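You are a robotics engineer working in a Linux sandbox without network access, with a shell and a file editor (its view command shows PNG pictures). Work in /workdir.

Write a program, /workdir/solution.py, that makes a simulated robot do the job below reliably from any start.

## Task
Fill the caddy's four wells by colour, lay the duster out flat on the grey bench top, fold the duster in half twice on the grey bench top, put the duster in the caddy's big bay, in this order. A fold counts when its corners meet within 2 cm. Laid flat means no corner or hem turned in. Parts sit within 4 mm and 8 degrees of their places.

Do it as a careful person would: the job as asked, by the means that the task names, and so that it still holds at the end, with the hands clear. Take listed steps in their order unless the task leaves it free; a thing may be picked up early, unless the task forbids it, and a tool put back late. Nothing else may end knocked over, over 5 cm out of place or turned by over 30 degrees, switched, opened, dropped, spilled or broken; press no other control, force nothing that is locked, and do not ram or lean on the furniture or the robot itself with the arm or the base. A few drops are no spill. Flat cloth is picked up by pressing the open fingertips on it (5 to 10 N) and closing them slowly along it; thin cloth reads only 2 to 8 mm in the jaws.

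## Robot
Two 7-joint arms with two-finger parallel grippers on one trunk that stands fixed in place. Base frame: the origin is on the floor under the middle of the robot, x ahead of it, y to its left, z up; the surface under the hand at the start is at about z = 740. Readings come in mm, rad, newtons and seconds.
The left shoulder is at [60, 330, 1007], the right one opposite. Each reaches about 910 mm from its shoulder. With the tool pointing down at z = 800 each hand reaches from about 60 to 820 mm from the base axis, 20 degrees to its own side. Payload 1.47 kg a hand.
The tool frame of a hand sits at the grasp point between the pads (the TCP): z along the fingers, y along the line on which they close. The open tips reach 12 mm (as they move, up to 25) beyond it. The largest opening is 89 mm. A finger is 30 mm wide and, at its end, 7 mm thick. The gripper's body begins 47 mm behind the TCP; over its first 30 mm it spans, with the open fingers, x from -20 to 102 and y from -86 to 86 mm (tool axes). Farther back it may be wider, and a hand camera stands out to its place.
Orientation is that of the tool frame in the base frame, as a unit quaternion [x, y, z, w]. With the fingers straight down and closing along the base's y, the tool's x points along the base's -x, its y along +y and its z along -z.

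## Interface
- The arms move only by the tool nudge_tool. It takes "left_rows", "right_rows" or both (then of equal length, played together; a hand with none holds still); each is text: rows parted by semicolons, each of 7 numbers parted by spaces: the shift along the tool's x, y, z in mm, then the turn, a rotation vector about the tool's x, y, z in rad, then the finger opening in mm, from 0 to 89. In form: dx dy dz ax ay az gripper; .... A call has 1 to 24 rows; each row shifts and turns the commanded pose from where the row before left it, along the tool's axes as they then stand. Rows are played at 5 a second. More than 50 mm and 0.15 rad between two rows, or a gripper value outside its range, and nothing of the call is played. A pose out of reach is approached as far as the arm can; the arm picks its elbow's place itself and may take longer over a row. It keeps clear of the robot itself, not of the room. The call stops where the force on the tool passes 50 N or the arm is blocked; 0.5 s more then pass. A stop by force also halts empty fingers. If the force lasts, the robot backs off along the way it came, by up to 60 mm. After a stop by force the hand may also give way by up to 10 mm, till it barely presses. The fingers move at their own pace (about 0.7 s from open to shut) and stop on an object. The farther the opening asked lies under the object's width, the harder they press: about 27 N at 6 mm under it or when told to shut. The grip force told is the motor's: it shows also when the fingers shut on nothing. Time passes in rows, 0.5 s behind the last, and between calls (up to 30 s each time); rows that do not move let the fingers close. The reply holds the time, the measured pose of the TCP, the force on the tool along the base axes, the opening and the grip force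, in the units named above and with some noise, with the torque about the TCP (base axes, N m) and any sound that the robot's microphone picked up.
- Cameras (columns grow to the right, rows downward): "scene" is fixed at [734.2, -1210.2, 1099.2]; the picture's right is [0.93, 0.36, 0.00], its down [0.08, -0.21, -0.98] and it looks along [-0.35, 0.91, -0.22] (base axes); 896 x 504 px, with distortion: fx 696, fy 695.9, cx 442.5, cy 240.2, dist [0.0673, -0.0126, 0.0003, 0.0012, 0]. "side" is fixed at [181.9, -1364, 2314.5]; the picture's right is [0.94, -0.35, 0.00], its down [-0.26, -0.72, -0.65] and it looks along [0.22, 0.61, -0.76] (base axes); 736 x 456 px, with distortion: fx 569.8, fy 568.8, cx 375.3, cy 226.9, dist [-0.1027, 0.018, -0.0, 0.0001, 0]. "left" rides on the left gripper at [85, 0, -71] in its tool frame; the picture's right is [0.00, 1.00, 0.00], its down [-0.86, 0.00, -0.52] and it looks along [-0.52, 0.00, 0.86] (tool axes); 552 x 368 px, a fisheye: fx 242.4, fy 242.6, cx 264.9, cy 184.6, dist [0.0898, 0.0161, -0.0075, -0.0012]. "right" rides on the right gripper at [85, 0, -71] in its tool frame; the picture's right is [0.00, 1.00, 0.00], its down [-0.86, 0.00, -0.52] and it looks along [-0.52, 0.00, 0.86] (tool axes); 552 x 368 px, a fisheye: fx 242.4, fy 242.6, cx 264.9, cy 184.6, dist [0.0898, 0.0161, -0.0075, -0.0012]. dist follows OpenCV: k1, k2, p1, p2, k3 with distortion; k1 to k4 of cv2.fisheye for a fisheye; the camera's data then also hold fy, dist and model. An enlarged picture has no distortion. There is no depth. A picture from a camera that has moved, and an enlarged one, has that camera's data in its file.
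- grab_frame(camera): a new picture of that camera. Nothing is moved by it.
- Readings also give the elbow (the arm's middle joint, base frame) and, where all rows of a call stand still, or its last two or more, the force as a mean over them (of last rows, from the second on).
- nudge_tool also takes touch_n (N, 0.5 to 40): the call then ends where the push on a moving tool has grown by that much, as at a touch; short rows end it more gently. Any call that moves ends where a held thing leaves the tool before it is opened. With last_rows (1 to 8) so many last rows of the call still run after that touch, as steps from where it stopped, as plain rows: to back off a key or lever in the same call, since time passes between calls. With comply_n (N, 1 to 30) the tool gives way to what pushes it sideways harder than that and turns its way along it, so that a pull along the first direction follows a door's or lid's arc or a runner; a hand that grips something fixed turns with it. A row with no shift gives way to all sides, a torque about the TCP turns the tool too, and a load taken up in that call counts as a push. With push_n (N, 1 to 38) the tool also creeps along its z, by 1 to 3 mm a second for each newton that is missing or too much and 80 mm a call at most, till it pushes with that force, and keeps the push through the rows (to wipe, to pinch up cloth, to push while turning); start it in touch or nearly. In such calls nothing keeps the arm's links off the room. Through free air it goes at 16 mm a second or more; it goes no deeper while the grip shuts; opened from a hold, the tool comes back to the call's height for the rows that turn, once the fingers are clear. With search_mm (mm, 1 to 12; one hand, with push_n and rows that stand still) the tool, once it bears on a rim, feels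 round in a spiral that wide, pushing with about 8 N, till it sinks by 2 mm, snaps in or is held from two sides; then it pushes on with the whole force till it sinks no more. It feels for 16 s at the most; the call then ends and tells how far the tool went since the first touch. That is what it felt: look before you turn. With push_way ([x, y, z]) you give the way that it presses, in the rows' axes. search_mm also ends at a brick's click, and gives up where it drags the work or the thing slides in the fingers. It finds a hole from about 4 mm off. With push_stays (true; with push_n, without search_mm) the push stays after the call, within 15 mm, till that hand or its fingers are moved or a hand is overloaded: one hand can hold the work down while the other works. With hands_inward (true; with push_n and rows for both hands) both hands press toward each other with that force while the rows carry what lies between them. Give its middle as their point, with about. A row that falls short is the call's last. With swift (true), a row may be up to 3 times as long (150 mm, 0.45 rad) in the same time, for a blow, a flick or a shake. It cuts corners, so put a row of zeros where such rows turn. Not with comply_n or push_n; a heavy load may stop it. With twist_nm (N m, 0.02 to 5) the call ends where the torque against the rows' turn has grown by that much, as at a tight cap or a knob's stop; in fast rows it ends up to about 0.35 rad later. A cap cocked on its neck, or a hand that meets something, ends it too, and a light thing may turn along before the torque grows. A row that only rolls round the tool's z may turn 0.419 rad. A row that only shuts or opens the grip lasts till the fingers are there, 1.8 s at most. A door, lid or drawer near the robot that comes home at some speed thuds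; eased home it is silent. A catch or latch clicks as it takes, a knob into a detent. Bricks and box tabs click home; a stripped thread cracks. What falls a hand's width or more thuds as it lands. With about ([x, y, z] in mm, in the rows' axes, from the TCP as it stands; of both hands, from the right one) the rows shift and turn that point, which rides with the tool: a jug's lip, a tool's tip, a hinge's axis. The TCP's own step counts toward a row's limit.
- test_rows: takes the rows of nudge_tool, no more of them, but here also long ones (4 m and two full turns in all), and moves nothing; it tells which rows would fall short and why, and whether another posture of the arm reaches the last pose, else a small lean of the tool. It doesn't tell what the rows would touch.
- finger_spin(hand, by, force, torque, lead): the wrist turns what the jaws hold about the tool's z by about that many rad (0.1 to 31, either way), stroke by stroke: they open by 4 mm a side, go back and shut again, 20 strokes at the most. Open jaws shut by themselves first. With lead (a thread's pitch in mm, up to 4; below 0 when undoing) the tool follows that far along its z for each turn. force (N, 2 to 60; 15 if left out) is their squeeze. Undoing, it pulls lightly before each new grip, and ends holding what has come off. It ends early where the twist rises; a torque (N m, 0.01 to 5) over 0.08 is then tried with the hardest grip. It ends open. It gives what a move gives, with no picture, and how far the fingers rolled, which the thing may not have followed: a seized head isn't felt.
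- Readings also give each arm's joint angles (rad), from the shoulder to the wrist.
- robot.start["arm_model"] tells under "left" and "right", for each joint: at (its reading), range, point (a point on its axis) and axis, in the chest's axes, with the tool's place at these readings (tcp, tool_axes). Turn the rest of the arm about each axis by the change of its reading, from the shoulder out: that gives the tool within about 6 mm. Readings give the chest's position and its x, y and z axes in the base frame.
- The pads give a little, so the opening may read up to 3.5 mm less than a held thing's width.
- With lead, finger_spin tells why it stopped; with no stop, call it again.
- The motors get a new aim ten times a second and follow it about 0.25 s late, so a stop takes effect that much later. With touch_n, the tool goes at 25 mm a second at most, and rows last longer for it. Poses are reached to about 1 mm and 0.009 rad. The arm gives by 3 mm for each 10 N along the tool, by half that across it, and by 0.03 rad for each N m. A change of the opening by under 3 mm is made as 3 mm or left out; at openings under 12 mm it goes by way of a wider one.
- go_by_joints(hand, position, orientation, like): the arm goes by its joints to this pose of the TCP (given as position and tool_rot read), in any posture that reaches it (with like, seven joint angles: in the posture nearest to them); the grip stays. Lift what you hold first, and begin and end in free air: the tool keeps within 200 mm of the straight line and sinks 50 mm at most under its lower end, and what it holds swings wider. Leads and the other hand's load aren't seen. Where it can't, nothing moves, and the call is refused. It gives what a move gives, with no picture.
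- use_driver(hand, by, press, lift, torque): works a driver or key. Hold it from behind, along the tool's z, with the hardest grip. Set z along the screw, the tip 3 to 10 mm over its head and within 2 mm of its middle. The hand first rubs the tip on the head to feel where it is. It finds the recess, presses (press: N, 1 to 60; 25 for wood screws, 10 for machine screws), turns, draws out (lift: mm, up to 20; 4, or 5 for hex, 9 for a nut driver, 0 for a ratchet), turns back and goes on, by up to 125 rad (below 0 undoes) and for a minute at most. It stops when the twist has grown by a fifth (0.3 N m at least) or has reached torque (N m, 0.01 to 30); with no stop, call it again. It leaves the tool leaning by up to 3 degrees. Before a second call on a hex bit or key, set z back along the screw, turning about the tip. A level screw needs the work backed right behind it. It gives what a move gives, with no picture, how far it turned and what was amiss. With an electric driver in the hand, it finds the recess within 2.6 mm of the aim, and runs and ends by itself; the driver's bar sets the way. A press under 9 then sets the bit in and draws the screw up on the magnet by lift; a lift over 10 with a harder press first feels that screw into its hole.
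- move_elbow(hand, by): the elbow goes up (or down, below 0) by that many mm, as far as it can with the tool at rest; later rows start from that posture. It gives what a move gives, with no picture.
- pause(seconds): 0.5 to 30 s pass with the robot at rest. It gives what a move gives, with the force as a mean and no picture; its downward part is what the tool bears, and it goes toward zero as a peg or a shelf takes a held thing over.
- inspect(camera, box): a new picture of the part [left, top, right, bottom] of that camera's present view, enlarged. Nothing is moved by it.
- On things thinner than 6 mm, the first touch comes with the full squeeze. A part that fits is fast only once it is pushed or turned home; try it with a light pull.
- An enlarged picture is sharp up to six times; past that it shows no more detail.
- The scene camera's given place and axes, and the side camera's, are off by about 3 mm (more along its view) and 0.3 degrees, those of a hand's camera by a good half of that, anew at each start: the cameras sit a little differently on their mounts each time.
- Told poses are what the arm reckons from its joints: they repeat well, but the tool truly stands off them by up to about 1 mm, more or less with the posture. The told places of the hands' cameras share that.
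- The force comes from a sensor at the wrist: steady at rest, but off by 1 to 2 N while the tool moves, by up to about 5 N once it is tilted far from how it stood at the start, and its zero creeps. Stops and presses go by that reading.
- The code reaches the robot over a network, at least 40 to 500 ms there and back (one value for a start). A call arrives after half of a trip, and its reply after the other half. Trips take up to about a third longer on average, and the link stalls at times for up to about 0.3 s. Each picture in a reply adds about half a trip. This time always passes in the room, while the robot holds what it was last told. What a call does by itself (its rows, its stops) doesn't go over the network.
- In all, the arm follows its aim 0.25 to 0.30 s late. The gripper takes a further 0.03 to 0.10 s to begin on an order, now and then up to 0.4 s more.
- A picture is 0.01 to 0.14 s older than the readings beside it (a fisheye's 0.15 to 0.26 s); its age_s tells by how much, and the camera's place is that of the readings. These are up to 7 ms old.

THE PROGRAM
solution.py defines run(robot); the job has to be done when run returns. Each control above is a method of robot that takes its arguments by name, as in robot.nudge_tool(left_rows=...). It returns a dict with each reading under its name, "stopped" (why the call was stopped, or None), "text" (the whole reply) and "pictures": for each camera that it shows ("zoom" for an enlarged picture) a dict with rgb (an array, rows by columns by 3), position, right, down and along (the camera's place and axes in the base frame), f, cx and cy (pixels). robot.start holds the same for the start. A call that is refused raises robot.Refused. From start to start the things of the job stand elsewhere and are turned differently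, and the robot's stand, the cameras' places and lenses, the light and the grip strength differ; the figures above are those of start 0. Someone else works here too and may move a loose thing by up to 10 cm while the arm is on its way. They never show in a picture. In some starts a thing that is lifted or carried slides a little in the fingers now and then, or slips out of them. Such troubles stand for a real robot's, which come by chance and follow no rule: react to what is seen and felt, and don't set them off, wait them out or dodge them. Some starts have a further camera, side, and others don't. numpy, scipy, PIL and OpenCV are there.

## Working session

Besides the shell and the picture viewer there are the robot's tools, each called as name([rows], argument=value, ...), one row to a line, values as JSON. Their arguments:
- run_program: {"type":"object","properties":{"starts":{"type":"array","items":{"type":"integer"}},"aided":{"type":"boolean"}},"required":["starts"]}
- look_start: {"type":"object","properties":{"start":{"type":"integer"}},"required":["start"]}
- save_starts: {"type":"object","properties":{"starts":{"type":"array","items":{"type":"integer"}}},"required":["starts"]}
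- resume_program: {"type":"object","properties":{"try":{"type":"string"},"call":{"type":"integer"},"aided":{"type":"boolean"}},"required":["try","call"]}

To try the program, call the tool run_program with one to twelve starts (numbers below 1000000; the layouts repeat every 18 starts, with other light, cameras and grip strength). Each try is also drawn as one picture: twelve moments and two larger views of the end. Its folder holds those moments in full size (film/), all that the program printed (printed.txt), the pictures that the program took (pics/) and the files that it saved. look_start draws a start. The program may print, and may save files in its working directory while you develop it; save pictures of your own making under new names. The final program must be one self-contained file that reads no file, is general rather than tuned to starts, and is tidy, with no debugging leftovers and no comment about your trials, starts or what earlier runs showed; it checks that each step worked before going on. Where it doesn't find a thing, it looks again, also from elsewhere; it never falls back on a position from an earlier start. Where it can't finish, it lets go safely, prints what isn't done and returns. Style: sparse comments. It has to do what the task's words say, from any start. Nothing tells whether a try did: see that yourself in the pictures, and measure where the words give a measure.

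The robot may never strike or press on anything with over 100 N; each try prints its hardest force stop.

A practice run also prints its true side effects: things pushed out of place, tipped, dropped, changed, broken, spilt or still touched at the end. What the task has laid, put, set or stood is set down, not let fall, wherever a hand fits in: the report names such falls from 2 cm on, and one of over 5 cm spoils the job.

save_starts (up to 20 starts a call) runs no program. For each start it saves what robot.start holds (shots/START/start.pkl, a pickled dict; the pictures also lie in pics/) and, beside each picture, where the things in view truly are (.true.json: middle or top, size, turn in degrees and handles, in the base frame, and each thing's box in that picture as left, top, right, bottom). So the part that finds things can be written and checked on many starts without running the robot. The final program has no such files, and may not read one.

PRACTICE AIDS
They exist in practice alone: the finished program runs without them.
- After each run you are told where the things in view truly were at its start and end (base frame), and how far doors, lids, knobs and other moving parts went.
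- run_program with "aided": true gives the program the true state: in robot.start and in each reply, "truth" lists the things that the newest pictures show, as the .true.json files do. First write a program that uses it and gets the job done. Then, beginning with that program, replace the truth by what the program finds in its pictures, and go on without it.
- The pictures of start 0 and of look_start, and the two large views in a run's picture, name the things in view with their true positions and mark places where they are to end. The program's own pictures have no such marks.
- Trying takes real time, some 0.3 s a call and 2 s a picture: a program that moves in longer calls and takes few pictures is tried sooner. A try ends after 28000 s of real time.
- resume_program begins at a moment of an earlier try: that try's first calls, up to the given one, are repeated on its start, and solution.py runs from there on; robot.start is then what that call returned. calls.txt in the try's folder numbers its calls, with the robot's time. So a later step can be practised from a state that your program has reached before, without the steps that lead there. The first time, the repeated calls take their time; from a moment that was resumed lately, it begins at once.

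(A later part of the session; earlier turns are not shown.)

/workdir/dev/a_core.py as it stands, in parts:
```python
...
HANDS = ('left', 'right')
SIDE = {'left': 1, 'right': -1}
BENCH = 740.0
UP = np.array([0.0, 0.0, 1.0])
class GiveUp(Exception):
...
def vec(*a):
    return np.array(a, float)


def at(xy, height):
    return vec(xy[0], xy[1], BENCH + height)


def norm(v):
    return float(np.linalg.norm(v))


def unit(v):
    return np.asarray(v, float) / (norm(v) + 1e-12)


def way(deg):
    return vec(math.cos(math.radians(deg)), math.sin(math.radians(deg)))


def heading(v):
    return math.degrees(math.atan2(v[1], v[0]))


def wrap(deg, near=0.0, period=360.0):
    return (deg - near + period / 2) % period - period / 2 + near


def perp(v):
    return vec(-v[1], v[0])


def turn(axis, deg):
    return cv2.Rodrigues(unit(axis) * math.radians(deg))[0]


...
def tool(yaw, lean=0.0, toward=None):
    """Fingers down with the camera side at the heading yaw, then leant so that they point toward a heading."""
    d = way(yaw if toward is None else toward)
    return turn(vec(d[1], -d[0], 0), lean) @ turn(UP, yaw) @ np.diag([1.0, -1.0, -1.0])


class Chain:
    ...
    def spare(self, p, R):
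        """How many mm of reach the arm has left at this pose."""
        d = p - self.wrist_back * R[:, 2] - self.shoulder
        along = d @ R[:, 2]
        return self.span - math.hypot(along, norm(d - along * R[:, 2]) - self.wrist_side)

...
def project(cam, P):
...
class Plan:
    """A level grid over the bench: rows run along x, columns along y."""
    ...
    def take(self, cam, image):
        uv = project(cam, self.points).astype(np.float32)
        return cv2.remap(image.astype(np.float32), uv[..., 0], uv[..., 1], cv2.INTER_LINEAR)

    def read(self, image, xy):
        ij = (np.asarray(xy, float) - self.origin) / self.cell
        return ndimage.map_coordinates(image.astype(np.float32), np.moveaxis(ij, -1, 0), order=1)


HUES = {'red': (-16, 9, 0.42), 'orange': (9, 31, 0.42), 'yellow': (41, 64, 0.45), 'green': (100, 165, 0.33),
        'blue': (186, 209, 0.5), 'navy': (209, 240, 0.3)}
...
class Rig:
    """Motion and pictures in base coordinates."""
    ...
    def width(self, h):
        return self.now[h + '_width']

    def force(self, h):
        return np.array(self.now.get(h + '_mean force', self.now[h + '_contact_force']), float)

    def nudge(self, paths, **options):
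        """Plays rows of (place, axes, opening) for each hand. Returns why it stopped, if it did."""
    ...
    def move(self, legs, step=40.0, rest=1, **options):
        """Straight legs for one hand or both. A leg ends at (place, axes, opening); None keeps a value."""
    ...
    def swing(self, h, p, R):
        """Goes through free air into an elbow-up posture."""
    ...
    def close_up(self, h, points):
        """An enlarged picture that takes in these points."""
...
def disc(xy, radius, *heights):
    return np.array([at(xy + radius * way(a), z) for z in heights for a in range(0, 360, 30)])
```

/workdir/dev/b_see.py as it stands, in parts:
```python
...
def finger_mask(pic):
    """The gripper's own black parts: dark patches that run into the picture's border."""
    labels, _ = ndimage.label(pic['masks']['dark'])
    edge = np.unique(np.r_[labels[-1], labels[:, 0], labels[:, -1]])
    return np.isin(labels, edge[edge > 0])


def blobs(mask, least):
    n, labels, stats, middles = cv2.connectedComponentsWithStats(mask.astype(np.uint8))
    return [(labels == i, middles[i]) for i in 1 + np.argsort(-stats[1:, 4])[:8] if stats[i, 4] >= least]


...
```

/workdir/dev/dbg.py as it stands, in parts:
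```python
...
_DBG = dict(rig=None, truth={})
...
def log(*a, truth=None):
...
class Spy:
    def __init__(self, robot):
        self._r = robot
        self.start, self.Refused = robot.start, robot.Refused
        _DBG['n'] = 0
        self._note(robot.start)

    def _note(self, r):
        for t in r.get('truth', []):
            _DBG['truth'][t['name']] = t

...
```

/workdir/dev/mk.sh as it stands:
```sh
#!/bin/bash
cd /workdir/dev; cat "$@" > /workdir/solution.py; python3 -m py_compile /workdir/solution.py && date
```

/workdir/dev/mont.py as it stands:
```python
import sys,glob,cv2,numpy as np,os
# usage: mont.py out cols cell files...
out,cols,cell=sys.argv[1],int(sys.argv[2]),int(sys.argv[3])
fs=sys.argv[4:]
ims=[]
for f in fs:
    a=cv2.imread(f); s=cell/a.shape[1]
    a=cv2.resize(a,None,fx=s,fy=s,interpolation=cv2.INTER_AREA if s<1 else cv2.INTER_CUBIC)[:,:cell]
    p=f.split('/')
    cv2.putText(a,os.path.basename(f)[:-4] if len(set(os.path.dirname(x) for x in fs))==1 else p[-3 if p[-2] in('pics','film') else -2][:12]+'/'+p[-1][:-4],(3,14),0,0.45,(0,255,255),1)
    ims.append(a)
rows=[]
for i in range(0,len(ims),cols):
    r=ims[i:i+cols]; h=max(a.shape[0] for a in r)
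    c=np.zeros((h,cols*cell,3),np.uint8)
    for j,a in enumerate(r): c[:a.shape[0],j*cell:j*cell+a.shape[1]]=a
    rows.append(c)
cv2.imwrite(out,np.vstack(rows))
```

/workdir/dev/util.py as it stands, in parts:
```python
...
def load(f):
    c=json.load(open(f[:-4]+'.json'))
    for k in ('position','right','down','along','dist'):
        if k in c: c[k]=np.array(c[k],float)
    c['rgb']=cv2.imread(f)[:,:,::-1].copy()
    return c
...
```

View /workdir/v/a.png

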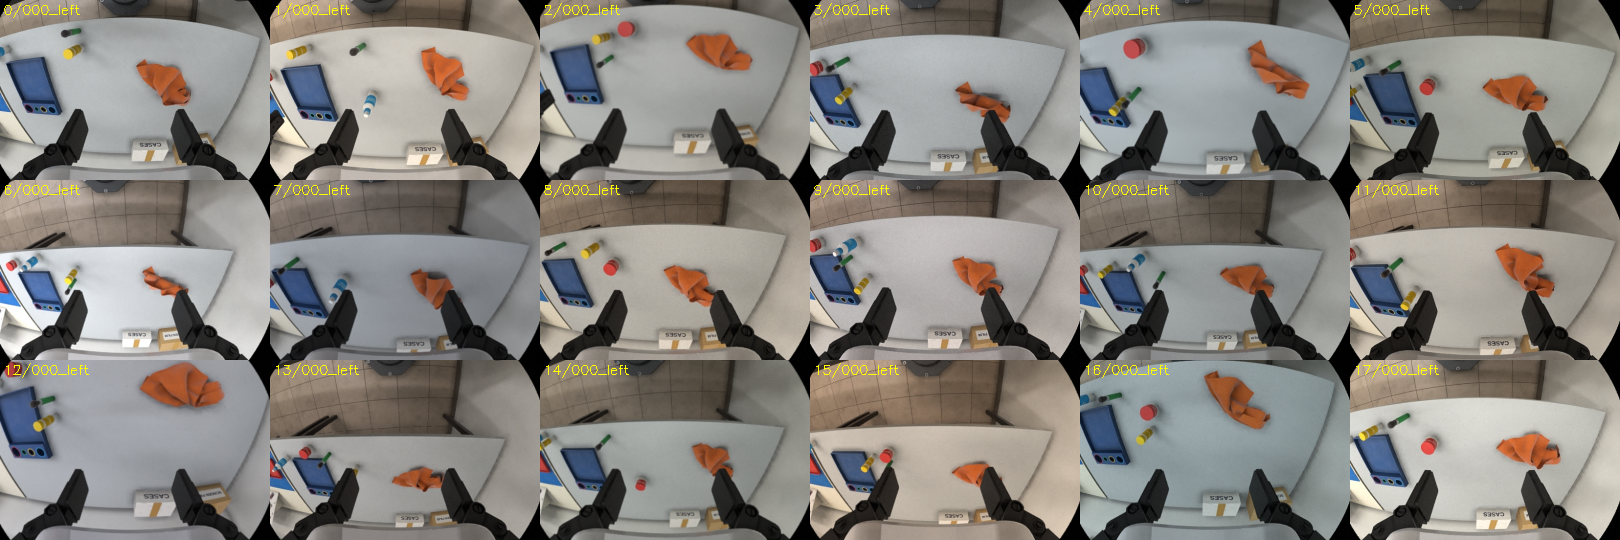

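```bash
cd /workdir/dev; cat > d_outline.py <<'EOF'


# ---------------------------------------------------------------- the duster's outline

DUSTER = 280.0


def fit_line(points):
    middle = points.mean(0)
    d = np.linalg.svd(points - middle, full_matrices=False)[2][0]
    return middle, d * np.sign(d @ (points[-1] - points[0]))


def cross(a, b):
    return a[..., 0] * b[..., 1] - a[..., 1] * b[..., 0]


class Tip:
    """A convex corner of an outline, with the straight runs that leave it."""

    def __init__(self, rim, i):
        self.index, self.xy = i, rim[i]
        sides = [rim[(i + s * np.arange(len(rim) // 2)) % len(rim)] for s in (-1, 1)]
        lines = [fit_line(side[4:24]) for side in sides]
        self.back, self.forth = lines[0][1], lines[1][1]
        self.angle = math.degrees(math.acos(np.clip(self.back @ self.forth, -1, 1)))
        self.inward = unit(self.back + self.forth)
        self.rough = max(abs(cross(d, side[4:24] - m)).max() for side, (m, d) in zip(sides, lines))
        meet = lines[0][0] + self.back * cross(lines[1][0] - lines[0][0], self.forth) / (cross(self.back, self.forth) + 1e-9)
        self.blunt = norm(meet - self.xy)
        self.square = math.exp(-((self.angle - 88) / 17) ** 2 - (self.blunt / 14) ** 2 - (self.rough / 5) ** 2)


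class Outline:
    """The duster's rim as seen from above, counter-clockwise with a point every 2 mm."""

    def __init__(self, plan, mask):
        contour = max(cv2.findContours(mask.astype(np.uint8), cv2.RETR_EXTERNAL, cv2.CHAIN_APPROX_NONE)[0], key=len)
        rim = ndimage.gaussian_filter1d(plan.xy[contour[:, 0, 1], contour[:, 0, 0]], 1.2, axis=0, mode='wrap')
        if cross(rim, np.roll(rim, -1, 0)).sum() < 0:
            rim = rim[::-1]
        rim = np.vstack([rim, rim[:1]])
        run = np.r_[0, np.cumsum(np.linalg.norm(np.diff(rim, axis=0), axis=1))]
        self.rim = rim = np.stack([np.interp(np.arange(0, run[-1], 2.0), run, c) for c in rim.T], 1)
        self.plan, self.mask = plan, ndimage.binary_fill_holes(mask)
        self.share = self.mask.sum() * plan.cell ** 2 / DUSTER ** 2
        self.middle = plan.xy[self.mask].mean(0)
        a, b = rim - np.roll(rim, 10, 0), np.roll(rim, -10, 0) - rim
        bend = np.arctan2(cross(a, b), (a * b).sum(1))
        peaks = (bend > 0.5) & (bend == ndimage.maximum_filter1d(bend, 21, mode='wrap'))
        self.tips = [Tip(rim, i) for i in np.flatnonzero(peaks)]

    def between(self, a, b):
        return self.rim[(a.index + np.arange((b.index - a.index) % len(self.rim) + 1)) % len(self.rim)]

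    def covers(self, xy):
        return self.plan.read(self.mask, np.atleast_2d(xy)) > 0.5

    def box(self):
        """The corners of the rectangle that fits the rim, counter-clockwise."""
        corners = cv2.boxPoints(cv2.minAreaRect(self.rim.astype(np.float32))).astype(float)
        if cross(corners, np.roll(corners, -1, 0)).sum() < 0:
            corners = corners[::-1]
        return corners


def find_duster(pic, near, half=360):
    """The duster's outline in a picture from above, and whether all of it shows."""
    plan = Plan(near, half, 1.5, 1.0)
    seen = ndimage.binary_opening(plan.take(pic, pic['masks']['orange']) > 0.5)
    patches = blobs(ndimage.binary_closing(seen, iterations=2), 1500)
    if not patches:
        return None, False
    sat = plan.take(pic, pic['hsv'][1])
    mask = max(patches, key=lambda b: np.maximum(sat[b[0]] - 0.55, 0).sum())[0]
    open_view = plan.take(pic, ~finger_mask(pic)) > 0.5
    open_view[[0, -1]] = open_view[:, [0, -1]] = False
    return Outline(plan, mask), np.count_nonzero(ndimage.binary_dilation(mask, iterations=3) & ~open_view) < 12
EOF
cat > e_cloth.py <<'EOF'


# ---------------------------------------------------------------- handling the duster

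FINGERTIP = vec(0, 0, 26)


class Hold:
    """Where and how a hand pinches: sweep is how far the hand moves while the fingers close."""

    def __init__(self, hand, xy, yaw, lean, opening, sweep):
        self.hand, self.xy, self.yaw, self.lean, self.opening, self.sweep = hand, xy, yaw, lean, opening, sweep


class Duster:
    def __init__(self, rig, bench):
        self.rig, self.bench = rig, bench
        self.lane = None
        self.outline = None
        self.history = []

    def pose(self, h, xy, height, yaw, lean=0.0):
        """The pose with the fingertips at this place, leant outward as far as the reach needs."""
        chain = self.rig.chain[h]
        outward = heading(xy - chain.shoulder[:2])
        for more in range(0, 60, 2):
            d = way(outward)
            R = turn(vec(d[1], -d[0], 0), more) @ tool(yaw, lean)
            p = at(xy, height + 14 * abs(R[2, 0])) - R @ FINGERTIP
            if chain.spare(p, R) > 22:
                break
        return p, R

    def parked(self, h):
        return at((400, SIDE[h] * 400), 330), tool(0, 18), 89

    def look(self, near):
        rig = self.rig
        for _ in range(4):
            h = 'left' if near[1] > -60 else 'right'
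            other = HANDS[h == 'left']
            R = tool(0, 18)
            p = rig.over(h, near - (50, 0), 370, R)
            while rig.chain[h].spare(p, R) < 20:
                p[:2] += 10 * unit(rig.chain[h].shoulder[:2] - p[:2])
            rig.move({h: (p, R, 89), other: self.parked(other)}, step=48, rest=2)
            outline, whole = find_duster(rig.close_up(h, disc(near, 270, 0)), near)
            if outline is not None and whole:
                self.outline = outline
                show(outline)
                return outline
            if outline is not None:
                near = outline.middle
        raise GiveUp('the duster was not found')

    def plan_hold(self, h, xy, closing, opening=34.0, sweep=0.0, slack=30):
        """A hold that closes along about this direction, and what it costs."""
        chain = self.rig.chain[h]
        outward = heading(xy - chain.shoulder[:2])
        best = 1e3, None
        for off, lean in itertools.product(range(-slack, slack + 1, 10), range(0, 31, 3)):
            yaw = wrap(heading(closing) + 90 + off, outward, 180)
            R = tool(yaw, lean)
            if chain.spare(at(xy, 0) - R @ FINGERTIP, R) > 18:
                side = way(yaw + 90) * np.sign(way(yaw + 90) @ closing)
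                best = min(best, (0.02 * lean + 0.01 * abs(off), Hold(h, xy, yaw, lean, opening, sweep * side)),
                           key=lambda o: o[0])
        return best

    def pinch(self, holds):
        rig = self.rig
        over = {}
        for k in holds:
            p, R = self.pose(k.hand, k.xy, 0, k.yaw, k.lean)
            k.p, k.R = p, R
            over[k.hand] = [(*self.pose(k.hand, k.xy, 150, k.yaw, k.lean), k.opening), (p + 22 * UP, R)]
        rig.move(over, step=45)
        for k in holds:
            rig.move({k.hand: (k.p - 8 * UP,)}, step=4, touch_n=3, rest=0)
        paths = {}
        for k in holds:
            p, R = rig.pose(k.hand)
            log('touch', k.hand, k.xy, k.yaw, k.lean, p[2] - k.p[2], rig.force(k.hand))
            shares = np.r_[0, 0, np.linspace(0, 1, 9)[1:], 1, 1]
            paths[k.hand] = [(p + np.r_[k.sweep, 0] * s, R, k.opening * (1 - s)) for s in shares]
        rig.nudge(paths, push_n=7)
        for k in holds:
            k.xy = k.xy + k.sweep
        log('pinched', [(rig.width(k.hand), rig.force(k.hand), rig.pose(k.hand)[0][2] - k.p[2]) for k in holds])
        return self.holding(holds)

    def holding(self, holds):
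        return all(self.rig.width(k.hand) > 1.0 for k in holds)

    def carry(self, holds, stations, step=30.0, **options):
        """Takes the holds as one rigid piece through stations of (middle, height, turn, lean)."""
        middle = np.mean([k.xy for k in holds], 0)
        legs = {k.hand: [] for k in holds}
        for xy, height, spin, *lean in stations:
            M = turn(UP, spin)[:2, :2]
            for k in holds:
                legs[k.hand].append(self.pose(k.hand, xy + M @ (k.xy - middle), height, k.yaw + spin, *(lean or [k.lean])))
        why = self.rig.move(legs, step=step, **options)
        for k in holds:
            k.xy, k.yaw, k.sweep = xy + M @ (k.xy - middle), k.yaw + spin, M @ k.sweep
        log('carried', why, [self.rig.width(k.hand) for k in holds], [self.rig.force(k.hand) for k in holds])
        return not why and self.holding(holds)

    def let_go(self, holds, press=True):
        """Opens on the bench so that the fingers spread the pleat out again."""
        rig = self.rig
        paths = {}
        for k in holds:
            p, R = rig.pose(k.hand)
            paths[k.hand] = [(p - np.r_[k.sweep, 0] * s, R, k.opening * s) for s in (0, 0, 0, 0.4, 0.6, 0.8, 1, 1)]
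        rig.nudge(paths, **({'push_n': 3} if press else {}))
        log('let go', [(rig.width(k.hand), rig.force(k.hand), rig.pose(k.hand)[0][2]) for k in holds])
        rig.move({k.hand: [(rig.pose(k.hand)[0] + 30 * UP,), self.pose(k.hand, k.xy, 140, k.yaw)] for k in holds}, rest=0)

    def hang_and_lay(self, hold):
        """Lets the duster hang from one hold and trails it out along the bench."""
        side = SIDE[hold.hand]
        start, end = self.lane + (0, -150 * side), self.lane + (0, 230 * side)
        spin = -hold.yaw * 0.5
        if self.pinch([hold]) and self.carry([hold], [(hold.xy, 250, 0), (hold.xy, 400, 0), (start, 400, spin)], rest=2):
            self.carry([hold], [(start + (0, 40 * side), 330, 0), (end - (0, 40 * side), 40, 0, 0), (end, 4, 0, 0)])
        self.let_go([hold])
        return self.lane + (0, 40 * side)

    def lift(self, holds, body):
        """Raises two holds and turns them to face the robot. Returns the way along x in which the duster lay."""
        left, right = sorted(holds, key=lambda k: k.hand)
        middle = (left.xy + right.xy) / 2
        spin = wrap(90 - heading(left.xy - right.xy))
        trail = np.sign((turn(UP, spin)[:2, :2] @ body)[0])
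        lifted = self.carry(holds, [(middle + 40 * body, 90, 0), (middle + 100 * body, 300, 0), (self.lane, 310, spin)])
        return trail if lifted else 0

    def spread(self, holds, body):
        """Lifts an edge with both hands and trails the duster out under it."""
        if self.pinch(holds):
            trail = self.lift(holds, body)
            if trail:
                end = self.lane - (trail * (DUSTER / 2 - 15), 0)
                self.carry(holds, [(end + (trail * 340, 0), 300, 0, 0)], rest=3)
                snap('hang', holds)
                self.carry(holds, [(end + (trail * 290, 0), 230, 0, 0), (end + (trail * 50, 0), 30, 0, 0), (end, 4, 0, 0)], step=24)
        self.let_go(holds)
        return self.lane

    def corner_spot(self, tip, along):
        """Where to pinch by a tip, with the fingers closing along one of its edges."""
        inward = perp(along) * np.sign(perp(along) @ tip.inward)
        spots = [tip.xy + a * along + 15 * inward for a in range(22, 90, 3)]
        good = [s for s in spots if self.outline.covers([s - 15 * along, s + 15 * along]).all()]
        return (good or spots)[0]

    def edge_holds(self, a, b):
        along = unit(b.xy - a.xy)
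        spots = self.corner_spot(a, along), self.corner_spot(b, -along)
        options = []
        for hands in (HANDS, HANDS[::-1]):
            plans = [self.plan_hold(h, xy, d, sweep=15) for h, xy, d in zip(hands, spots, (along, -along))]
            skew = abs(wrap(heading((spots[0] - spots[1]) * SIDE[hands[0]]) - 90))
            if skew < 105:
                options.append((plans[0][0] + plans[1][0] + 0.003 * skew, [k for _, k in plans]))
        return min(options, key=lambda o: o[0])

    def next_move(self):
        """The most promising way to open the duster further."""
        o = self.outline
        options = []
        for tip in o.tips:
            xy = tip.xy + 24 * tip.inward
            cost, hold = min((self.plan_hold(h, xy, perp(tip.inward), slack=90) for h in HANDS), key=lambda p: p[0])
            worth = 0.6 * tip.square + 0.002 * norm(tip.xy - o.middle) + 0.2 * (tip.angle < 105)
            options.append((worth - 0.3 * cost, self.hang_and_lay, (hold,)))
        for a, b in itertools.permutations(o.tips, 2):
            length, along = norm(b.xy - a.xy), unit(b.xy - a.xy)
            sag = cross(along, o.between(a, b) - a.xy)
            if length < 190 or sag.min() < -14 or sag.max() > 30 or o.share < 0.3:
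                continue
            hem = math.exp(-((length - DUSTER + 5) / 25) ** 2)
            worth = 1.0 + 0.001 * length + 0.5 * (a.square + b.square) + 2 * hem * a.square * b.square - 0.02 * abs(sag).max()
            cost, holds = self.edge_holds(a, b)
            options.append((worth - 0.5 * cost, self.spread, (holds, perp(along))))
        options.sort(key=lambda v: -v[0])
        log('options', [('%.2f' % v[0], v[1].__name__) for v in options[:4]])
        return options[0][1:]

    def is_flat(self):
        o = self.outline
        box = o.box()
        sides = np.linalg.norm(box - np.roll(box, 1, 0), axis=1)
        gaps = [np.linalg.norm(o.rim - c, axis=1).min() for c in box]
        log('flat?', o.share, sides[:2], np.array(gaps), truth='duster')
        return o.share > 0.94 and sides.min() > DUSTER - 10 and max(gaps) < 14

    def lay_flat(self, near):
        for _ in range(6):
            self.look(near)
            if self.is_flat():
                return True
            action, arguments = self.next_move()
            near = action(*arguments)
        return False
EOF
python3 - <<'EOF'
s=open('/workdir/dev/dbg.py').read()
s=s.replace("""        _DBG['n'] = 0
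""","""        _DBG['n'] = 0
        if 'arm_model' not in robot.start:
            import pickle
            self.start = dict(robot.pause(seconds=0.5), arm_model=pickle.load(open('/workdir/shots/0/start.pkl', 'rb'))['arm_model'])
            self.start['pictures'] = {h: robot.grab_frame(camera=h)['pictures'][h] for h in HANDS}
""")
s+='''

def show(o, marks=()):
    _DBG['k'] = _DBG.get('k', 0) + 1
    pic, plan = _DBG['pic'], Plan(o.middle, 250, 1.25, 1.0)
    im = np.dstack([plan.take(pic, pic['rgb'][..., c]) for c in (2, 1, 0)]).astype(np.uint8)[::-1, ::-1].copy()

    def px(xy):
        ij = (np.asarray(xy[:2]) - plan.origin) / plan.cell
        return int(plan.shape[1] - 1 - ij[1]), int(plan.shape[0] - 1 - ij[0])
    for t in o.tips:
        cv2.circle(im, px(t.xy), 3, (255, 0, 0), -1)
        cv2.putText(im, '%.0f/%.1f' % (t.angle, t.square), px(t.xy - 14 * t.inward + (0, 20)), 0, 0.42, (120, 0, 0), 1)
    for i, c in enumerate(_DBG['truth'].get('duster', {}).get('own_corners', [])):
        cv2.drawMarker(im, px(c), (0, 0, 0), cv2.MARKER_CROSS, 8)
        cv2.putText(im, 'ABCD'[i] + '%d' % (c[2] - 740), px(np.array(c[:2]) - (0, 5)), 0, 0.4, (0, 90, 0), 1)
    cv2.putText(im, '%.2f (%d,%d)' % (o.share, *o.middle), (4, 392), 0, 0.5, (0, 0, 0), 1)
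    cv2.imwrite('v%02d_%d.png' % (_DBG['k'], _DBG['n']), im)


def snap(tag, holds, size=230):
    rig = _DBG['rig']
    if 'scene' not in _DBG:
        _DBG['scene'] = rig.robot.start['pictures'].get('scene') or rig.robot.grab_frame(camera='scene')['pictures']['scene']
    sc = _DBG['scene']
    c = np.mean([rig.pose(k.hand)[0] for k in holds], 0)
    c[2] = (c[2] + BENCH) / 2 + 20
    u = project(sc, c)
    r = sc['f'] * size / norm(c - sc['position'])
    box = np.clip(np.r_[u - r, u + r], 0, [896, 504, 896, 504]).astype(int).tolist()
    im = rig.robot.inspect(camera='scene', box=box)['pictures']['zoom']['rgb']
    _DBG['k'] = _DBG.get('k', 0) + 1
    cv2.imwrite('v%02d_%d_%s.png' % (_DBG['k'], _DBG['n'], tag), im[..., ::-1])
    log(tag, truth='duster')


_sort_colours = sort_colours


def sort_colours(pic, grey):
    _DBG['pic'] = pic
    return _sort_colours(pic, grey)
'''
open('/workdir/dev/dbg.py','w').write(s)
s=open('/workdir/dev/a_core.py').read()
s=s.replace("'orange': (9, 31, 0.42)","'orange': (8, 29, 0.48)")
open('/workdir/dev/a_core.py','w').write(s)
EOF
cat > m2.py <<'EOF'


def run(robot):
    rig = _DBG['rig'] = Rig(Spy(robot))
    T = _DBG['truth']
    bx, by = T['grey bench top']['top'][:2]
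    top = max(T[n]['centre'][1] for n in ('polish jar', 'dust brush', 'swab tube', 'screen spray') if n in T)
    d = Duster(rig, None)
    d.lane = vec(max(bx - 340 + 160, 520), max(by - 45, top + 230, 0))
    rig.swing('left', *d.parked('left')[:2])
    rig.swing('right', *d.parked('right')[:2])
    log('lane', d.lane)
    log('flat', d.lay_flat(vec(*T['duster']['centre'][:2])))
EOF
./mk.sh a_core.py dbg.py b_see.py d_outline.py e_cloth.py m2.py
cat > t6.py <<'EOF'
import sys; sys.path.insert(0,'/workdir'); sys.path.insert(0,'/workdir/dev')
import os; os.makedirs('/tmp/t6',exist_ok=True); os.chdir('/tmp/t6')
import solution as S, util, pickle, numpy as np, time
class R: pass
r=R(); r.start=pickle.load(open('/workdir/shots/0/start.pkl','rb'))
rig=S.Rig(r); S._DBG['rig']=rig; S._DBG['n']=0
for f,near in (('/workdir/runs/005_start0/pics/052_zoom.png',(560,220)),('/workdir/runs/004_start0/pics/026_zoom.png',(560,220))):
    pic=S.sort_colours(util.load(f),rig.grey['left'])
    t=time.time()
    o,whole=S.find_duster(pic,np.array(near,float))
    print(whole,o.share,[(t.xy,round(t.angle),round(t.square,2)) for t in o.tips]); S.show(o)
    d=S.Duster(rig,None); d.outline=o; d.lane=np.array([520.,100]); a,args=d.next_move(); print(time.time()-t)
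    print(a.__name__,[vars(k) for k in (args[0] if isinstance(args[0],list) else args[:1])])
EOF
python3 t6.py; cat /tmp/t6/log.txt
```

```text
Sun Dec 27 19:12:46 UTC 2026
True 0.44649872448979594 [(array([574.8,  72.3]), 86, 0.95), (array([658.5, 169.6]), 120, 0.02), (array([539.6, 468.5]), 17, 0.0), (array([496.1, 139.1]), 127, 0.0)]
0.15064263343811035
hang_and_lay [{'hand': 'left', 'xy': array([571.9,  96.1]), 'yaw': -83.13973969099044, 'lean': 0, 'opening': 34.0, 'sweep': array([-0., -0.])}]
True 0.46139349489795917 [(array([563.5, 112.5]), 97, 0.69), (array([638.7,  77.9]), 87, 0.94), (array([690.3, 178.2]), 141, 0.0), (array([593.5, 413.4]), 103, 0.3), (array([493.5, 376.2]), 85, 0.93)]
0.16175389289855957
spread [{'hand': 'left', 'xy': array([513.7, 358.8]), 'yaw': 14.872226187456649, 'lean': 0, 'opening': 34.0, 'sweep': array([  3.8, -14.5])}, {'hand': 'right', 'xy': array([572.4, 137.6]), 'yaw': 14.872226187456647, 'lean': 0, 'opening': 34.0, 'sweep': array([-3.8, 14.5])}]
[0 0s 0w] options [('1.11', 'hang_and_lay'), ('1.03', 'spread'), ('0.66', 'hang_and_lay'), ('0.25', 'hang_and_lay')]
[0 0s 0w] options [('2.81', 'spread'), ('1.12', 'hang_and_lay'), ('1.08', 'hang_and_lay'), ('0.94', 'spread')]
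```

```bash
cd /workdir/dev; sed -i 's/worth = 1.0 + 0.001 \* length/worth = 1.5 + 0.001 * length/' e_cloth.py; ./mk.sh a_core.py dbg.py b_see.py d_outline.py e_cloth.py m2.py
```

```text
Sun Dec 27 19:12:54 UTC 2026
```

run_program(starts=[0,3,11,12,13,9], aided=true)

```text
start 0: the program ran to its end; ended at 184 s after 58 calls; force stops 0; side effects: none; picture: runs/008_start0/film.png
truly, at the start (base frame, mm): screen spray middle [337.0, -456.0, 800.0], turned 122.0 degrees; swab tube middle [368.0, -121.0, 789.0], turned -180.0 degrees; dust brush middle [317.0, -123.0, 790.0], turned -99.0 degrees; polish jar middle [344.0, -540.0, 768.0], turned 64.0 degrees; duster middle [518.0, 184.0, 758.0], its own corners [[518.0, 269.0, 756.0], [561.0, 202.0, 741.0], [414.0, 86.0, 741.0], [501.0, 249.0, 751.0]], 25% lying open; grey bench top top [635.0, -30.0, 740.0], turned -90.0 degrees; caddy's big bay top [488.0, -375.0, 744.0], turned -90.0 degrees; cleaning caddy middle [520.0, -375.0, 755.0], turned -90.0 degrees; scrap tray middle [475.0, -748.0, 752.0], turned 0.0 degrees
truly, at the end (base frame, mm): screen spray middle [337.0, -456.0, 800.0], turned 122.0 degrees; swab tube middle [368.0, -121.0, 789.0], turned -180.0 degrees; dust brush middle [317.0, -123.0, 790.0], turned -99.0 degrees; polish jar middle [344.0, -540.0, 768.0], turned 64.0 degrees; duster middle [517.0, 224.0, 753.0], its own corners [[479.0, 200.0, 751.0], [555.0, 112.0, 757.0], [518.0, 98.0, 753.0], [530.0, 298.0, 751.0]], 29% lying open; grey bench top top [635.0, -30.0, 740.0], turned -90.0 degrees; caddy's big bay top [488.0, -375.0, 744.0], turned -90.0 degrees; cleaning caddy middle [520.0, -375.0, 755.0], turned -90.0 degrees; screen film carton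 middle [885.0, 390.0, 795.0], turned -86.0 degrees; phone case carton middle [895.0, 140.0, 775.0], turned -93.0 degrees

start 3: the program ran to its end; ended at 166 s after 59 calls; force stops 0; side effects: none; picture: runs/008_start3/film.png
truly, at the start (base frame, mm): screen spray middle [540.0, -475.0, 800.0], turned -111.0 degrees; swab tube middle [541.0, -168.0, 789.0], turned 96.0 degrees; dust brush middle [439.0, -160.0, 790.0], turned -111.0 degrees; polish jar middle [446.0, -286.0, 768.0], turned -95.0 degrees; duster middle [620.0, 327.0, 763.0], its own corners [[626.0, 426.0, 746.0], [672.0, 351.0, 743.0], [528.0, 239.0, 741.0], [592.0, 375.0, 781.0]], 17% lying open; grey bench top top [735.0, 20.0, 740.0], turned -90.0 degrees; caddy's big bay top [588.0, -325.0, 744.0], turned -90.0 degrees; cleaning caddy middle [620.0, -325.0, 755.0], turned -90.0 degrees
truly, at the end (base frame, mm): screen spray middle [540.0, -475.0, 800.0], turned -111.0 degrees; swab tube middle [541.0, -168.0, 789.0], turned 96.0 degrees; dust brush middle [439.0, -160.0, 790.0], turned -111.0 degrees; polish jar middle [446.0, -286.0, 768.0], turned -95.0 degrees; duster middle [545.0, 141.0, 749.0], its own corners [[533.0, 158.0, 741.0], [518.0, -48.0, 746.0], [579.0, 68.0, 759.0], [550.0, 270.0, 748.0]], 59% lying open; grey bench top top [735.0, 20.0, 740.0], turned -90.0 degrees; caddy's big bay top [588.0, -325.0, 744.0], turned -90.0 degrees; cleaning caddy middle [620.0, -325.0, 755.0], turned -90.0 degrees

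start 11: the program ran to its end; ended at 203 s after 68 calls; force stops 0; side effects: none; picture: runs/008_start11/film.png
truly, at the start (base frame, mm): screen spray middle [487.0, -485.0, 800.0], turned -165.0 degrees; swab tube middle [643.0, -188.0, 789.0], turned 140.0 degrees; dust brush middle [526.0, -213.0, 790.0], turned -86.0 degrees; polish jar middle [479.0, -413.0, 768.0], turned 139.0 degrees; duster middle [584.0, 215.0, 759.0], its own corners [[616.0, 315.0, 741.0], [649.0, 229.0, 750.0], [478.0, 126.0, 741.0], [556.0, 257.0, 741.0]], 23% lying open; grey bench top top [785.0, -30.0, 740.0], turned -90.0 degrees; caddy's big bay top [639.0, -375.0, 744.0], turned -90.0 degrees
truly, at the end (base frame, mm): screen spray middle [487.0, -485.0, 800.0], turned -165.0 degrees; swab tube middle [643.0, -188.0, 789.0], turned 140.0 degrees; dust brush middle [526.0, -213.0, 790.0], turned -86.0 degrees; polish jar middle [479.0, -413.0, 768.0], turned 139.0 degrees; duster middle [604.0, 43.0, 743.0], its own corners [[458.0, -86.0, 749.0], [456.0, 184.0, 741.0], [752.0, 185.0, 742.0], [702.0, -60.0, 742.0]], 93% lying open; grey bench top top [785.0, -30.0, 740.0], turned -90.0 degrees; caddy's big bay top [639.0, -375.0, 744.0], turned -90.0 degrees; cleaning caddy middle [670.0, -375.0, 755.0], turned -90.0 degrees

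start 12: the program ran to its end; ended at 174 s after 64 calls; force stops 0; side effects: none; picture: runs/008_start12/film.png
truly, at the start (base frame, mm): screen spray middle [345.0, -435.0, 800.0], turned 48.0 degrees; swab tube middle [496.0, -212.0, 789.0], turned 26.0 degrees; dust brush middle [439.0, -211.0, 790.0], turned -104.0 degrees; polish jar middle [330.0, -308.0, 768.0], turned -120.0 degrees; duster middle [422.0, 200.0, 760.0], its own corners [[383.0, 289.0, 742.0], [459.0, 245.0, 747.0], [390.0, 74.0, 741.0], [375.0, 252.0, 750.0]], 25% lying open; grey bench top top [635.0, -30.0, 740.0], turned -90.0 degrees; caddy's big bay top [488.0, -375.0, 744.0], turned -90.0 degrees; cleaning caddy middle [520.0, -375.0, 755.0], turned -90.0 degrees
truly, at the end (base frame, mm): screen spray middle [345.0, -435.0, 800.0], turned 48.0 degrees; swab tube middle [496.0, -212.0, 789.0], turned 26.0 degrees; dust brush middle [439.0, -211.0, 790.0], turned -104.0 degrees; polish jar middle [330.0, -308.0, 768.0], turned -120.0 degrees; duster middle [530.0, 147.0, 749.0], its own corners [[544.0, 120.0, 742.0], [553.0, 286.0, 757.0], [429.0, 80.0, 741.0], [579.0, -20.0, 743.0]], 47% lying open; grey bench top top [635.0, -30.0, 740.0], turned -90.0 degrees; caddy's big bay top [488.0, -375.0, 744.0], turned -90.0 degrees; cleaning caddy middle [520.0, -375.0, 755.0], turned -90.0 degrees; screen film carton middle [885.0, 390.0, 795.0], turned -86.0 degrees; phone case carton middle [895.0, 140.0, 775.0], turned -93.0 degrees

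start 13: the program ran to its end; ended at 164 s after 60 calls; force stops 0; side effects: none; picture: runs/008_start13/film.png
truly, at the start (base frame, mm): screen spray middle [589.0, -520.0, 800.0], turned 28.0 degrees; swab tube middle [632.0, -117.0, 789.0], turned -12.0 degrees; dust brush middle [565.0, -237.0, 790.0], turned -67.0 degrees; polish jar middle [535.0, -336.0, 768.0], turned -91.0 degrees; duster middle [706.0, 189.0, 761.0], its own corners [[664.0, 274.0, 741.0], [744.0, 245.0, 750.0], [690.0, 51.0, 741.0], [653.0, 231.0, 741.0]], 25% lying open; grey bench top top [835.0, -30.0, 740.0], turned -90.0 degrees; caddy's big bay top [688.0, -375.0, 744.0], turned -90.0 degrees
truly, at the end (base frame, mm): screen spray middle [589.0, -520.0, 800.0], turned 28.0 degrees; swab tube middle [632.0, -117.0, 789.0], turned -12.0 degrees; dust brush middle [565.0, -237.0, 790.0], turned -67.0 degrees; polish jar middle [535.0, -336.0, 768.0], turned -91.0 degrees; duster middle [651.0, 101.0, 743.0], its own corners [[801.0, 232.0, 741.0], [764.0, 10.0, 741.0], [504.0, 41.0, 741.0], [514.0, 243.0, 741.0]], 84% lying open; grey bench top top [835.0, -30.0, 740.0], turned -90.0 degrees; caddy's big bay top [688.0, -375.0, 744.0], turned -90.0 degrees; phone case carton middle [1095.0, 140.0, 775.0], turned -93.0 degrees; screen film carton middle [1085.0, 390.0, 795.0], turned -86.0 degrees

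start 9: the program ran to its end; ended at 167 s after 63 calls; force stops 0; side effects: none; picture: runs/008_start9/film.png
truly, at the start (base frame, mm): screen spray middle [447.0, -119.0, 800.0], turned 83.0 degrees; swab tube middle [594.0, -116.0, 789.0], turned 49.0 degrees; dust brush middle [509.0, -175.0, 790.0], turned -83.0 degrees; polish jar middle [435.0, -305.0, 768.0], turned 42.0 degrees; duster middle [614.0, 326.0, 761.0], its own corners [[638.0, 425.0, 741.0], [677.0, 342.0, 750.0], [513.0, 245.0, 741.0], [598.0, 388.0, 741.0]], 24% lying open; grey bench top top [735.0, 20.0, 740.0], turned -90.0 degrees; caddy's big bay top [588.0, -325.0, 744.0], turned -90.0 degrees; cleaning caddy middle [620.0, -325.0, 755.0], turned -90.0 degrees
truly, at the end (base frame, mm): screen spray middle [447.0, -119.0, 800.0], turned 83.0 degrees; swab tube middle [594.0, -116.0, 789.0], turned 49.0 degrees; dust brush middle [509.0, -175.0, 790.0], turned -83.0 degrees; polish jar middle [435.0, -305.0, 768.0], turned 42.0 degrees; duster middle [551.0, 116.0, 742.0], its own corners [[693.0, -32.0, 741.0], [401.0, -25.0, 741.0], [412.0, 267.0, 741.0], [697.0, 257.0, 741.0]], 97% lying open; grey bench top top [735.0, 20.0, 740.0], turned -90.0 degrees; caddy's big bay top [588.0, -325.0, 744.0], turned -90.0 degrees; cleaning caddy middle [620.0, -325.0, 755.0], turned -90.0 degrees
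```

```bash
cd /workdir; python3 dev/mont.py v/a.png 7 260 $(for s in 0 3 9 11 12 13; do ls runs/008_start$s/v*.png | grep -v hang | head -6; ls runs/008_start$s/film/*.png | tail -1; done); cut -c1-220 runs/008_start9/log.txt
```

```text
[2 7s 7w] lane [555. 114.]
[4 8s 11w] flat? 0.26 [251.1 120.4] [56.6 28.1 35.6 37.2] | TRUE [[638.0, 425.0, 741.0], [677.0, 342.0, 750.0], [513.0, 245.0, 741.0], [598.0, 388.0, 741.0]] 0.24
[4 8s 11w] options [('0.77', 'hang_and_lay'), ('0.56', 'hang_and_lay'), ('0.52', 'hang_and_lay'), ('0.22', 'hang_and_lay')]
[6 14s 21w] touch left [542.2 231.4] 63.08 0 1.40 [ 0.  -0.1  1.4]
[7 22s 55w] pinched [(3.9, array([-0.8,  0.6,  6.8]), np.float64(1.2000000000000455))]
[9 29s 85w] carried None [3.1] [array([-0.4,  0.2, -0.2])]
[10 33s 106w] carried None [3.6] [array([-0.1,  0. ,  0.5])]
[11 36s 117w] let go [(33.9, array([-0.4,  0.2,  1.9]), np.float64(766.9))]
[14 40s 125w] flat? 0.41 [141.3 315.2] [20.5 26.6 77.2 39.4] | TRUE [[602.0, 43.0, 742.0], [557.0, 174.0, 741.0], [499.0, 319.0, 741.0], [553.0, 237.0, 741.0]] 0.37
[14 40s 125w] options [('1.59', 'spread'), ('1.11', 'hang_and_lay'), ('0.83', 'hang_and_lay'), ('0.30', 'hang_and_lay')]
[17 49s 145w] touch left [533.8 257. ] 12.73 0 1.90 [-0.1  0.   0.8]
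[17 49s 145w] touch right [568.9 101.6] 12.73 0 0.80 [0.4 0.  1.7]
[18 52s 160w] pinched [(2.8, array([-0.6,  1.6,  7.2]), np.float64(0.6000000000000227)), (3.9, array([ 0.2, -1.7,  7.2]), np.float64(1.0))]
[19 56s 183w] carried None [2.8, 3.1] [array([-0.1,  0.1,  0.1]), array([-0.2,  0. , -0.5])]
[20 59s 193w] carried None [2.8, 3.1] [array([-0.5,  0.1,  0.2]), array([ 0.3,  0.6, -1.2])]
[21 59s 196w] hang | TRUE [[745.0, 29.0, 987.0], [751.0, 177.0, 924.0], [789.0, 155.0, 921.0], [823.0, 138.0, 792.0]] 0.17
[22 64s 216w] carried None [2.8, 3.1] [array([-0.1, -0.3,  0.6]), array([0.4, 0.2, 1. ])]
[23 66s 226w] let go [(33.6, array([ 0.1, -0.7,  4.8]), np.float64(766.4)), (33.6, array([0. , 0.4, 2.3]), np.float64(768.3))]
[26 71s 236w] flat? 0.58 [282.1 225.2] [113.3  39.9   7.1  48.6] | TRUE [[443.0, 21.0, 741.0], [510.0, 156.0, 744.0], [523.0, 139.0, 742.0], [666.0, 98.0, 741.0]] 0.53
[26 71s 236w] options [('1.84', 'spread'), ('1.78', 'spread'), ('1.10', 'hang_and_lay'), ('0.95', 'hang_and_lay')]
[29 80s 255w] touch right [476.1   4.8] 120.63 0 0.50 [ 0.3 -0.2  0.4]
[29 80s 255w] touch left [640.8 102.3] -59.37 0 0.20 [0.  0.1 1.4]
[30 83s 267w] pinched [(3.9, array([-1.3, -0.6,  6.8]), np.float64(0.0)), (2.5, array([1.1, 1.1, 7. ]), np.float64(0.10000000000002274))]
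[31 88s 288w] carried None [2.0, 2.0] [array([-0.2,  0.3, -0.2]), array([-0.1, -0.2, -0.1])]
[32 91s 299w] carried None [2.0, 2.0] [array([-0.1, -0. , -0.3]), array([-0.7, -0. ,  0. ])]
[33 91s 301w] hang | TRUE [[363.0, 57.0, 985.0], [299.0, -18.0, 799.0], [334.0, 242.0, 835.0], [345.0, 217.0, 1023.0]] 0.21
[34 96s 320w] carried None [2.0, 2.0] [array([ 0.3, -0.2,  1.4]), array([-0.3,  0. ,  0.1])]
[35 98s 327w] let go [(34.4, array([ 0. ,  0.3, -0.3]), np.float64(769.9)), (34.4, array([-0.2,  0.1,  0. ]), np.float64(769.7))]
[39 106s 338w] flat? 1.05 [297.1 293.5] [ 8.7 16.3 15.3 12.7] | TRUE [[695.0, -28.0, 741.0], [416.0, -45.0, 741.0], [431.0, 246.0, 741.0], [707.0, 228.0, 741.0]] 0.94
[39 106s 338w] options [('3.66', 'spread'), ('3.19', 'spread'), ('2.56', 'spread'), ('1.94', 'spread')]
[42 115s 352w] touch left [447.8 223.3] -2.42 0 0.70 [-0.2 -0.1  0.5]
[42 115s 352w] touch right [437.5 -20.1] -2.42 0 0.30 [0.1 0.3 1.4]
[43 118s 363w] pinched [(3.1, array([0.3, 1.5, 6.6]), np.float64(0.39999999999997726)), (2.8, array([ 0.3, -1.4,  6.4]), np.float64(0.10000000000002274))]
[44 121s 376w] carried None [2.5, 2.8] [array([-0.2,  0. ,  0. ]), array([ 0.2, -0.1, -0.2])]
[45 124s 386w] carried None [2.5, 2.8] [array([-0.5,  0.1,  0.2]), array([ 0.3,  0.8, -1.1])]
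[46 124s 387w] hang | TRUE [[745.0, -34.0, 836.0], [757.0, 3.0, 1024.0], [750.0, 221.0, 1037.0], [769.0, 179.0, 766.0]] 0.16
[47 129s 403w] carried None [2.8, 2.8] [array([ 0.2, -0.1,  0.6]), array([-0.3,  0.1,  0.3])]
[48 131s 410w] let go [(34.4, array([-0.3, -0.2,  0.1]), np.float64(767.5)), (34.4, array([-0.1,  0.1, -0.2]), np.float64(768.2))]
[51 136s 417w] flat? 1.04 [290.6 299.8] [ 9.4  7.4 19.7 10. ] | TRUE [[698.0, -42.0, 741.0], [408.0, -36.0, 741.0], [407.0, 240.0, 741.0], [693.0, 233.0, 741.0]] 0.94
[51 136s 417w] options [('3.62', 'spread'), ('3.59', 'spread'), ('2.74', 'spread'), ('2.34', 'spread')]
[54 144s 430w] touch right [684.5 -16.8] 1.14 0 0.20 [-0.1 -0.1  0.5]
[54 144s 430w] touch left [679.9 214. ] 1.14 0 0.60 [0.  0.  0.9]
[55 147s 439w] pinched [(2.8, array([ 0.2, -1.7,  7.1]), np.float64(-0.10000000000002274)), (2.0, array([-0.4,  1.7,  6.9]), np.float64(0.10000000000002274))]
[56 151s 451w] carried None [2.8, 2.0] [array([ 0.1, -0.2, -0.1]), array([-0.2, -0.2,  0.1])]
[57 154s 459w] carried None [2.8, 2.0] [array([-0.1, -0.3, -0.1]), array([-0.5, -0.1, -0.2])]
[58 154s 461w] hang | TRUE [[353.0, 12.0, 1025.0], [334.0, -21.0, 799.0], [275.0, 256.0, 809.0], [339.0, 233.0, 1021.0]] 0.17
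[59 159s 477w] carried None [2.8, 2.0] [array([-0.1, -0.1, -0.2]), array([-0.4, -0.1,  0. ])]
[60 161s 483w] let go [(33.9, array([0.1, 0.2, 1.8]), np.float64(766.6)), (33.9, array([-0.3, -0.5,  2.4]), np.float64(766.4))]
[63 166s 491w] flat? 1.08 [296.8 295.9] [ 5.1  6.3 11.2  6.8] | TRUE [[693.0, -32.0, 741.0], [401.0, -25.0, 741.0], [412.0, 267.0, 741.0], [697.0, 257.0, 741.0]] 0.97
[63 166s 491w] flat True
```

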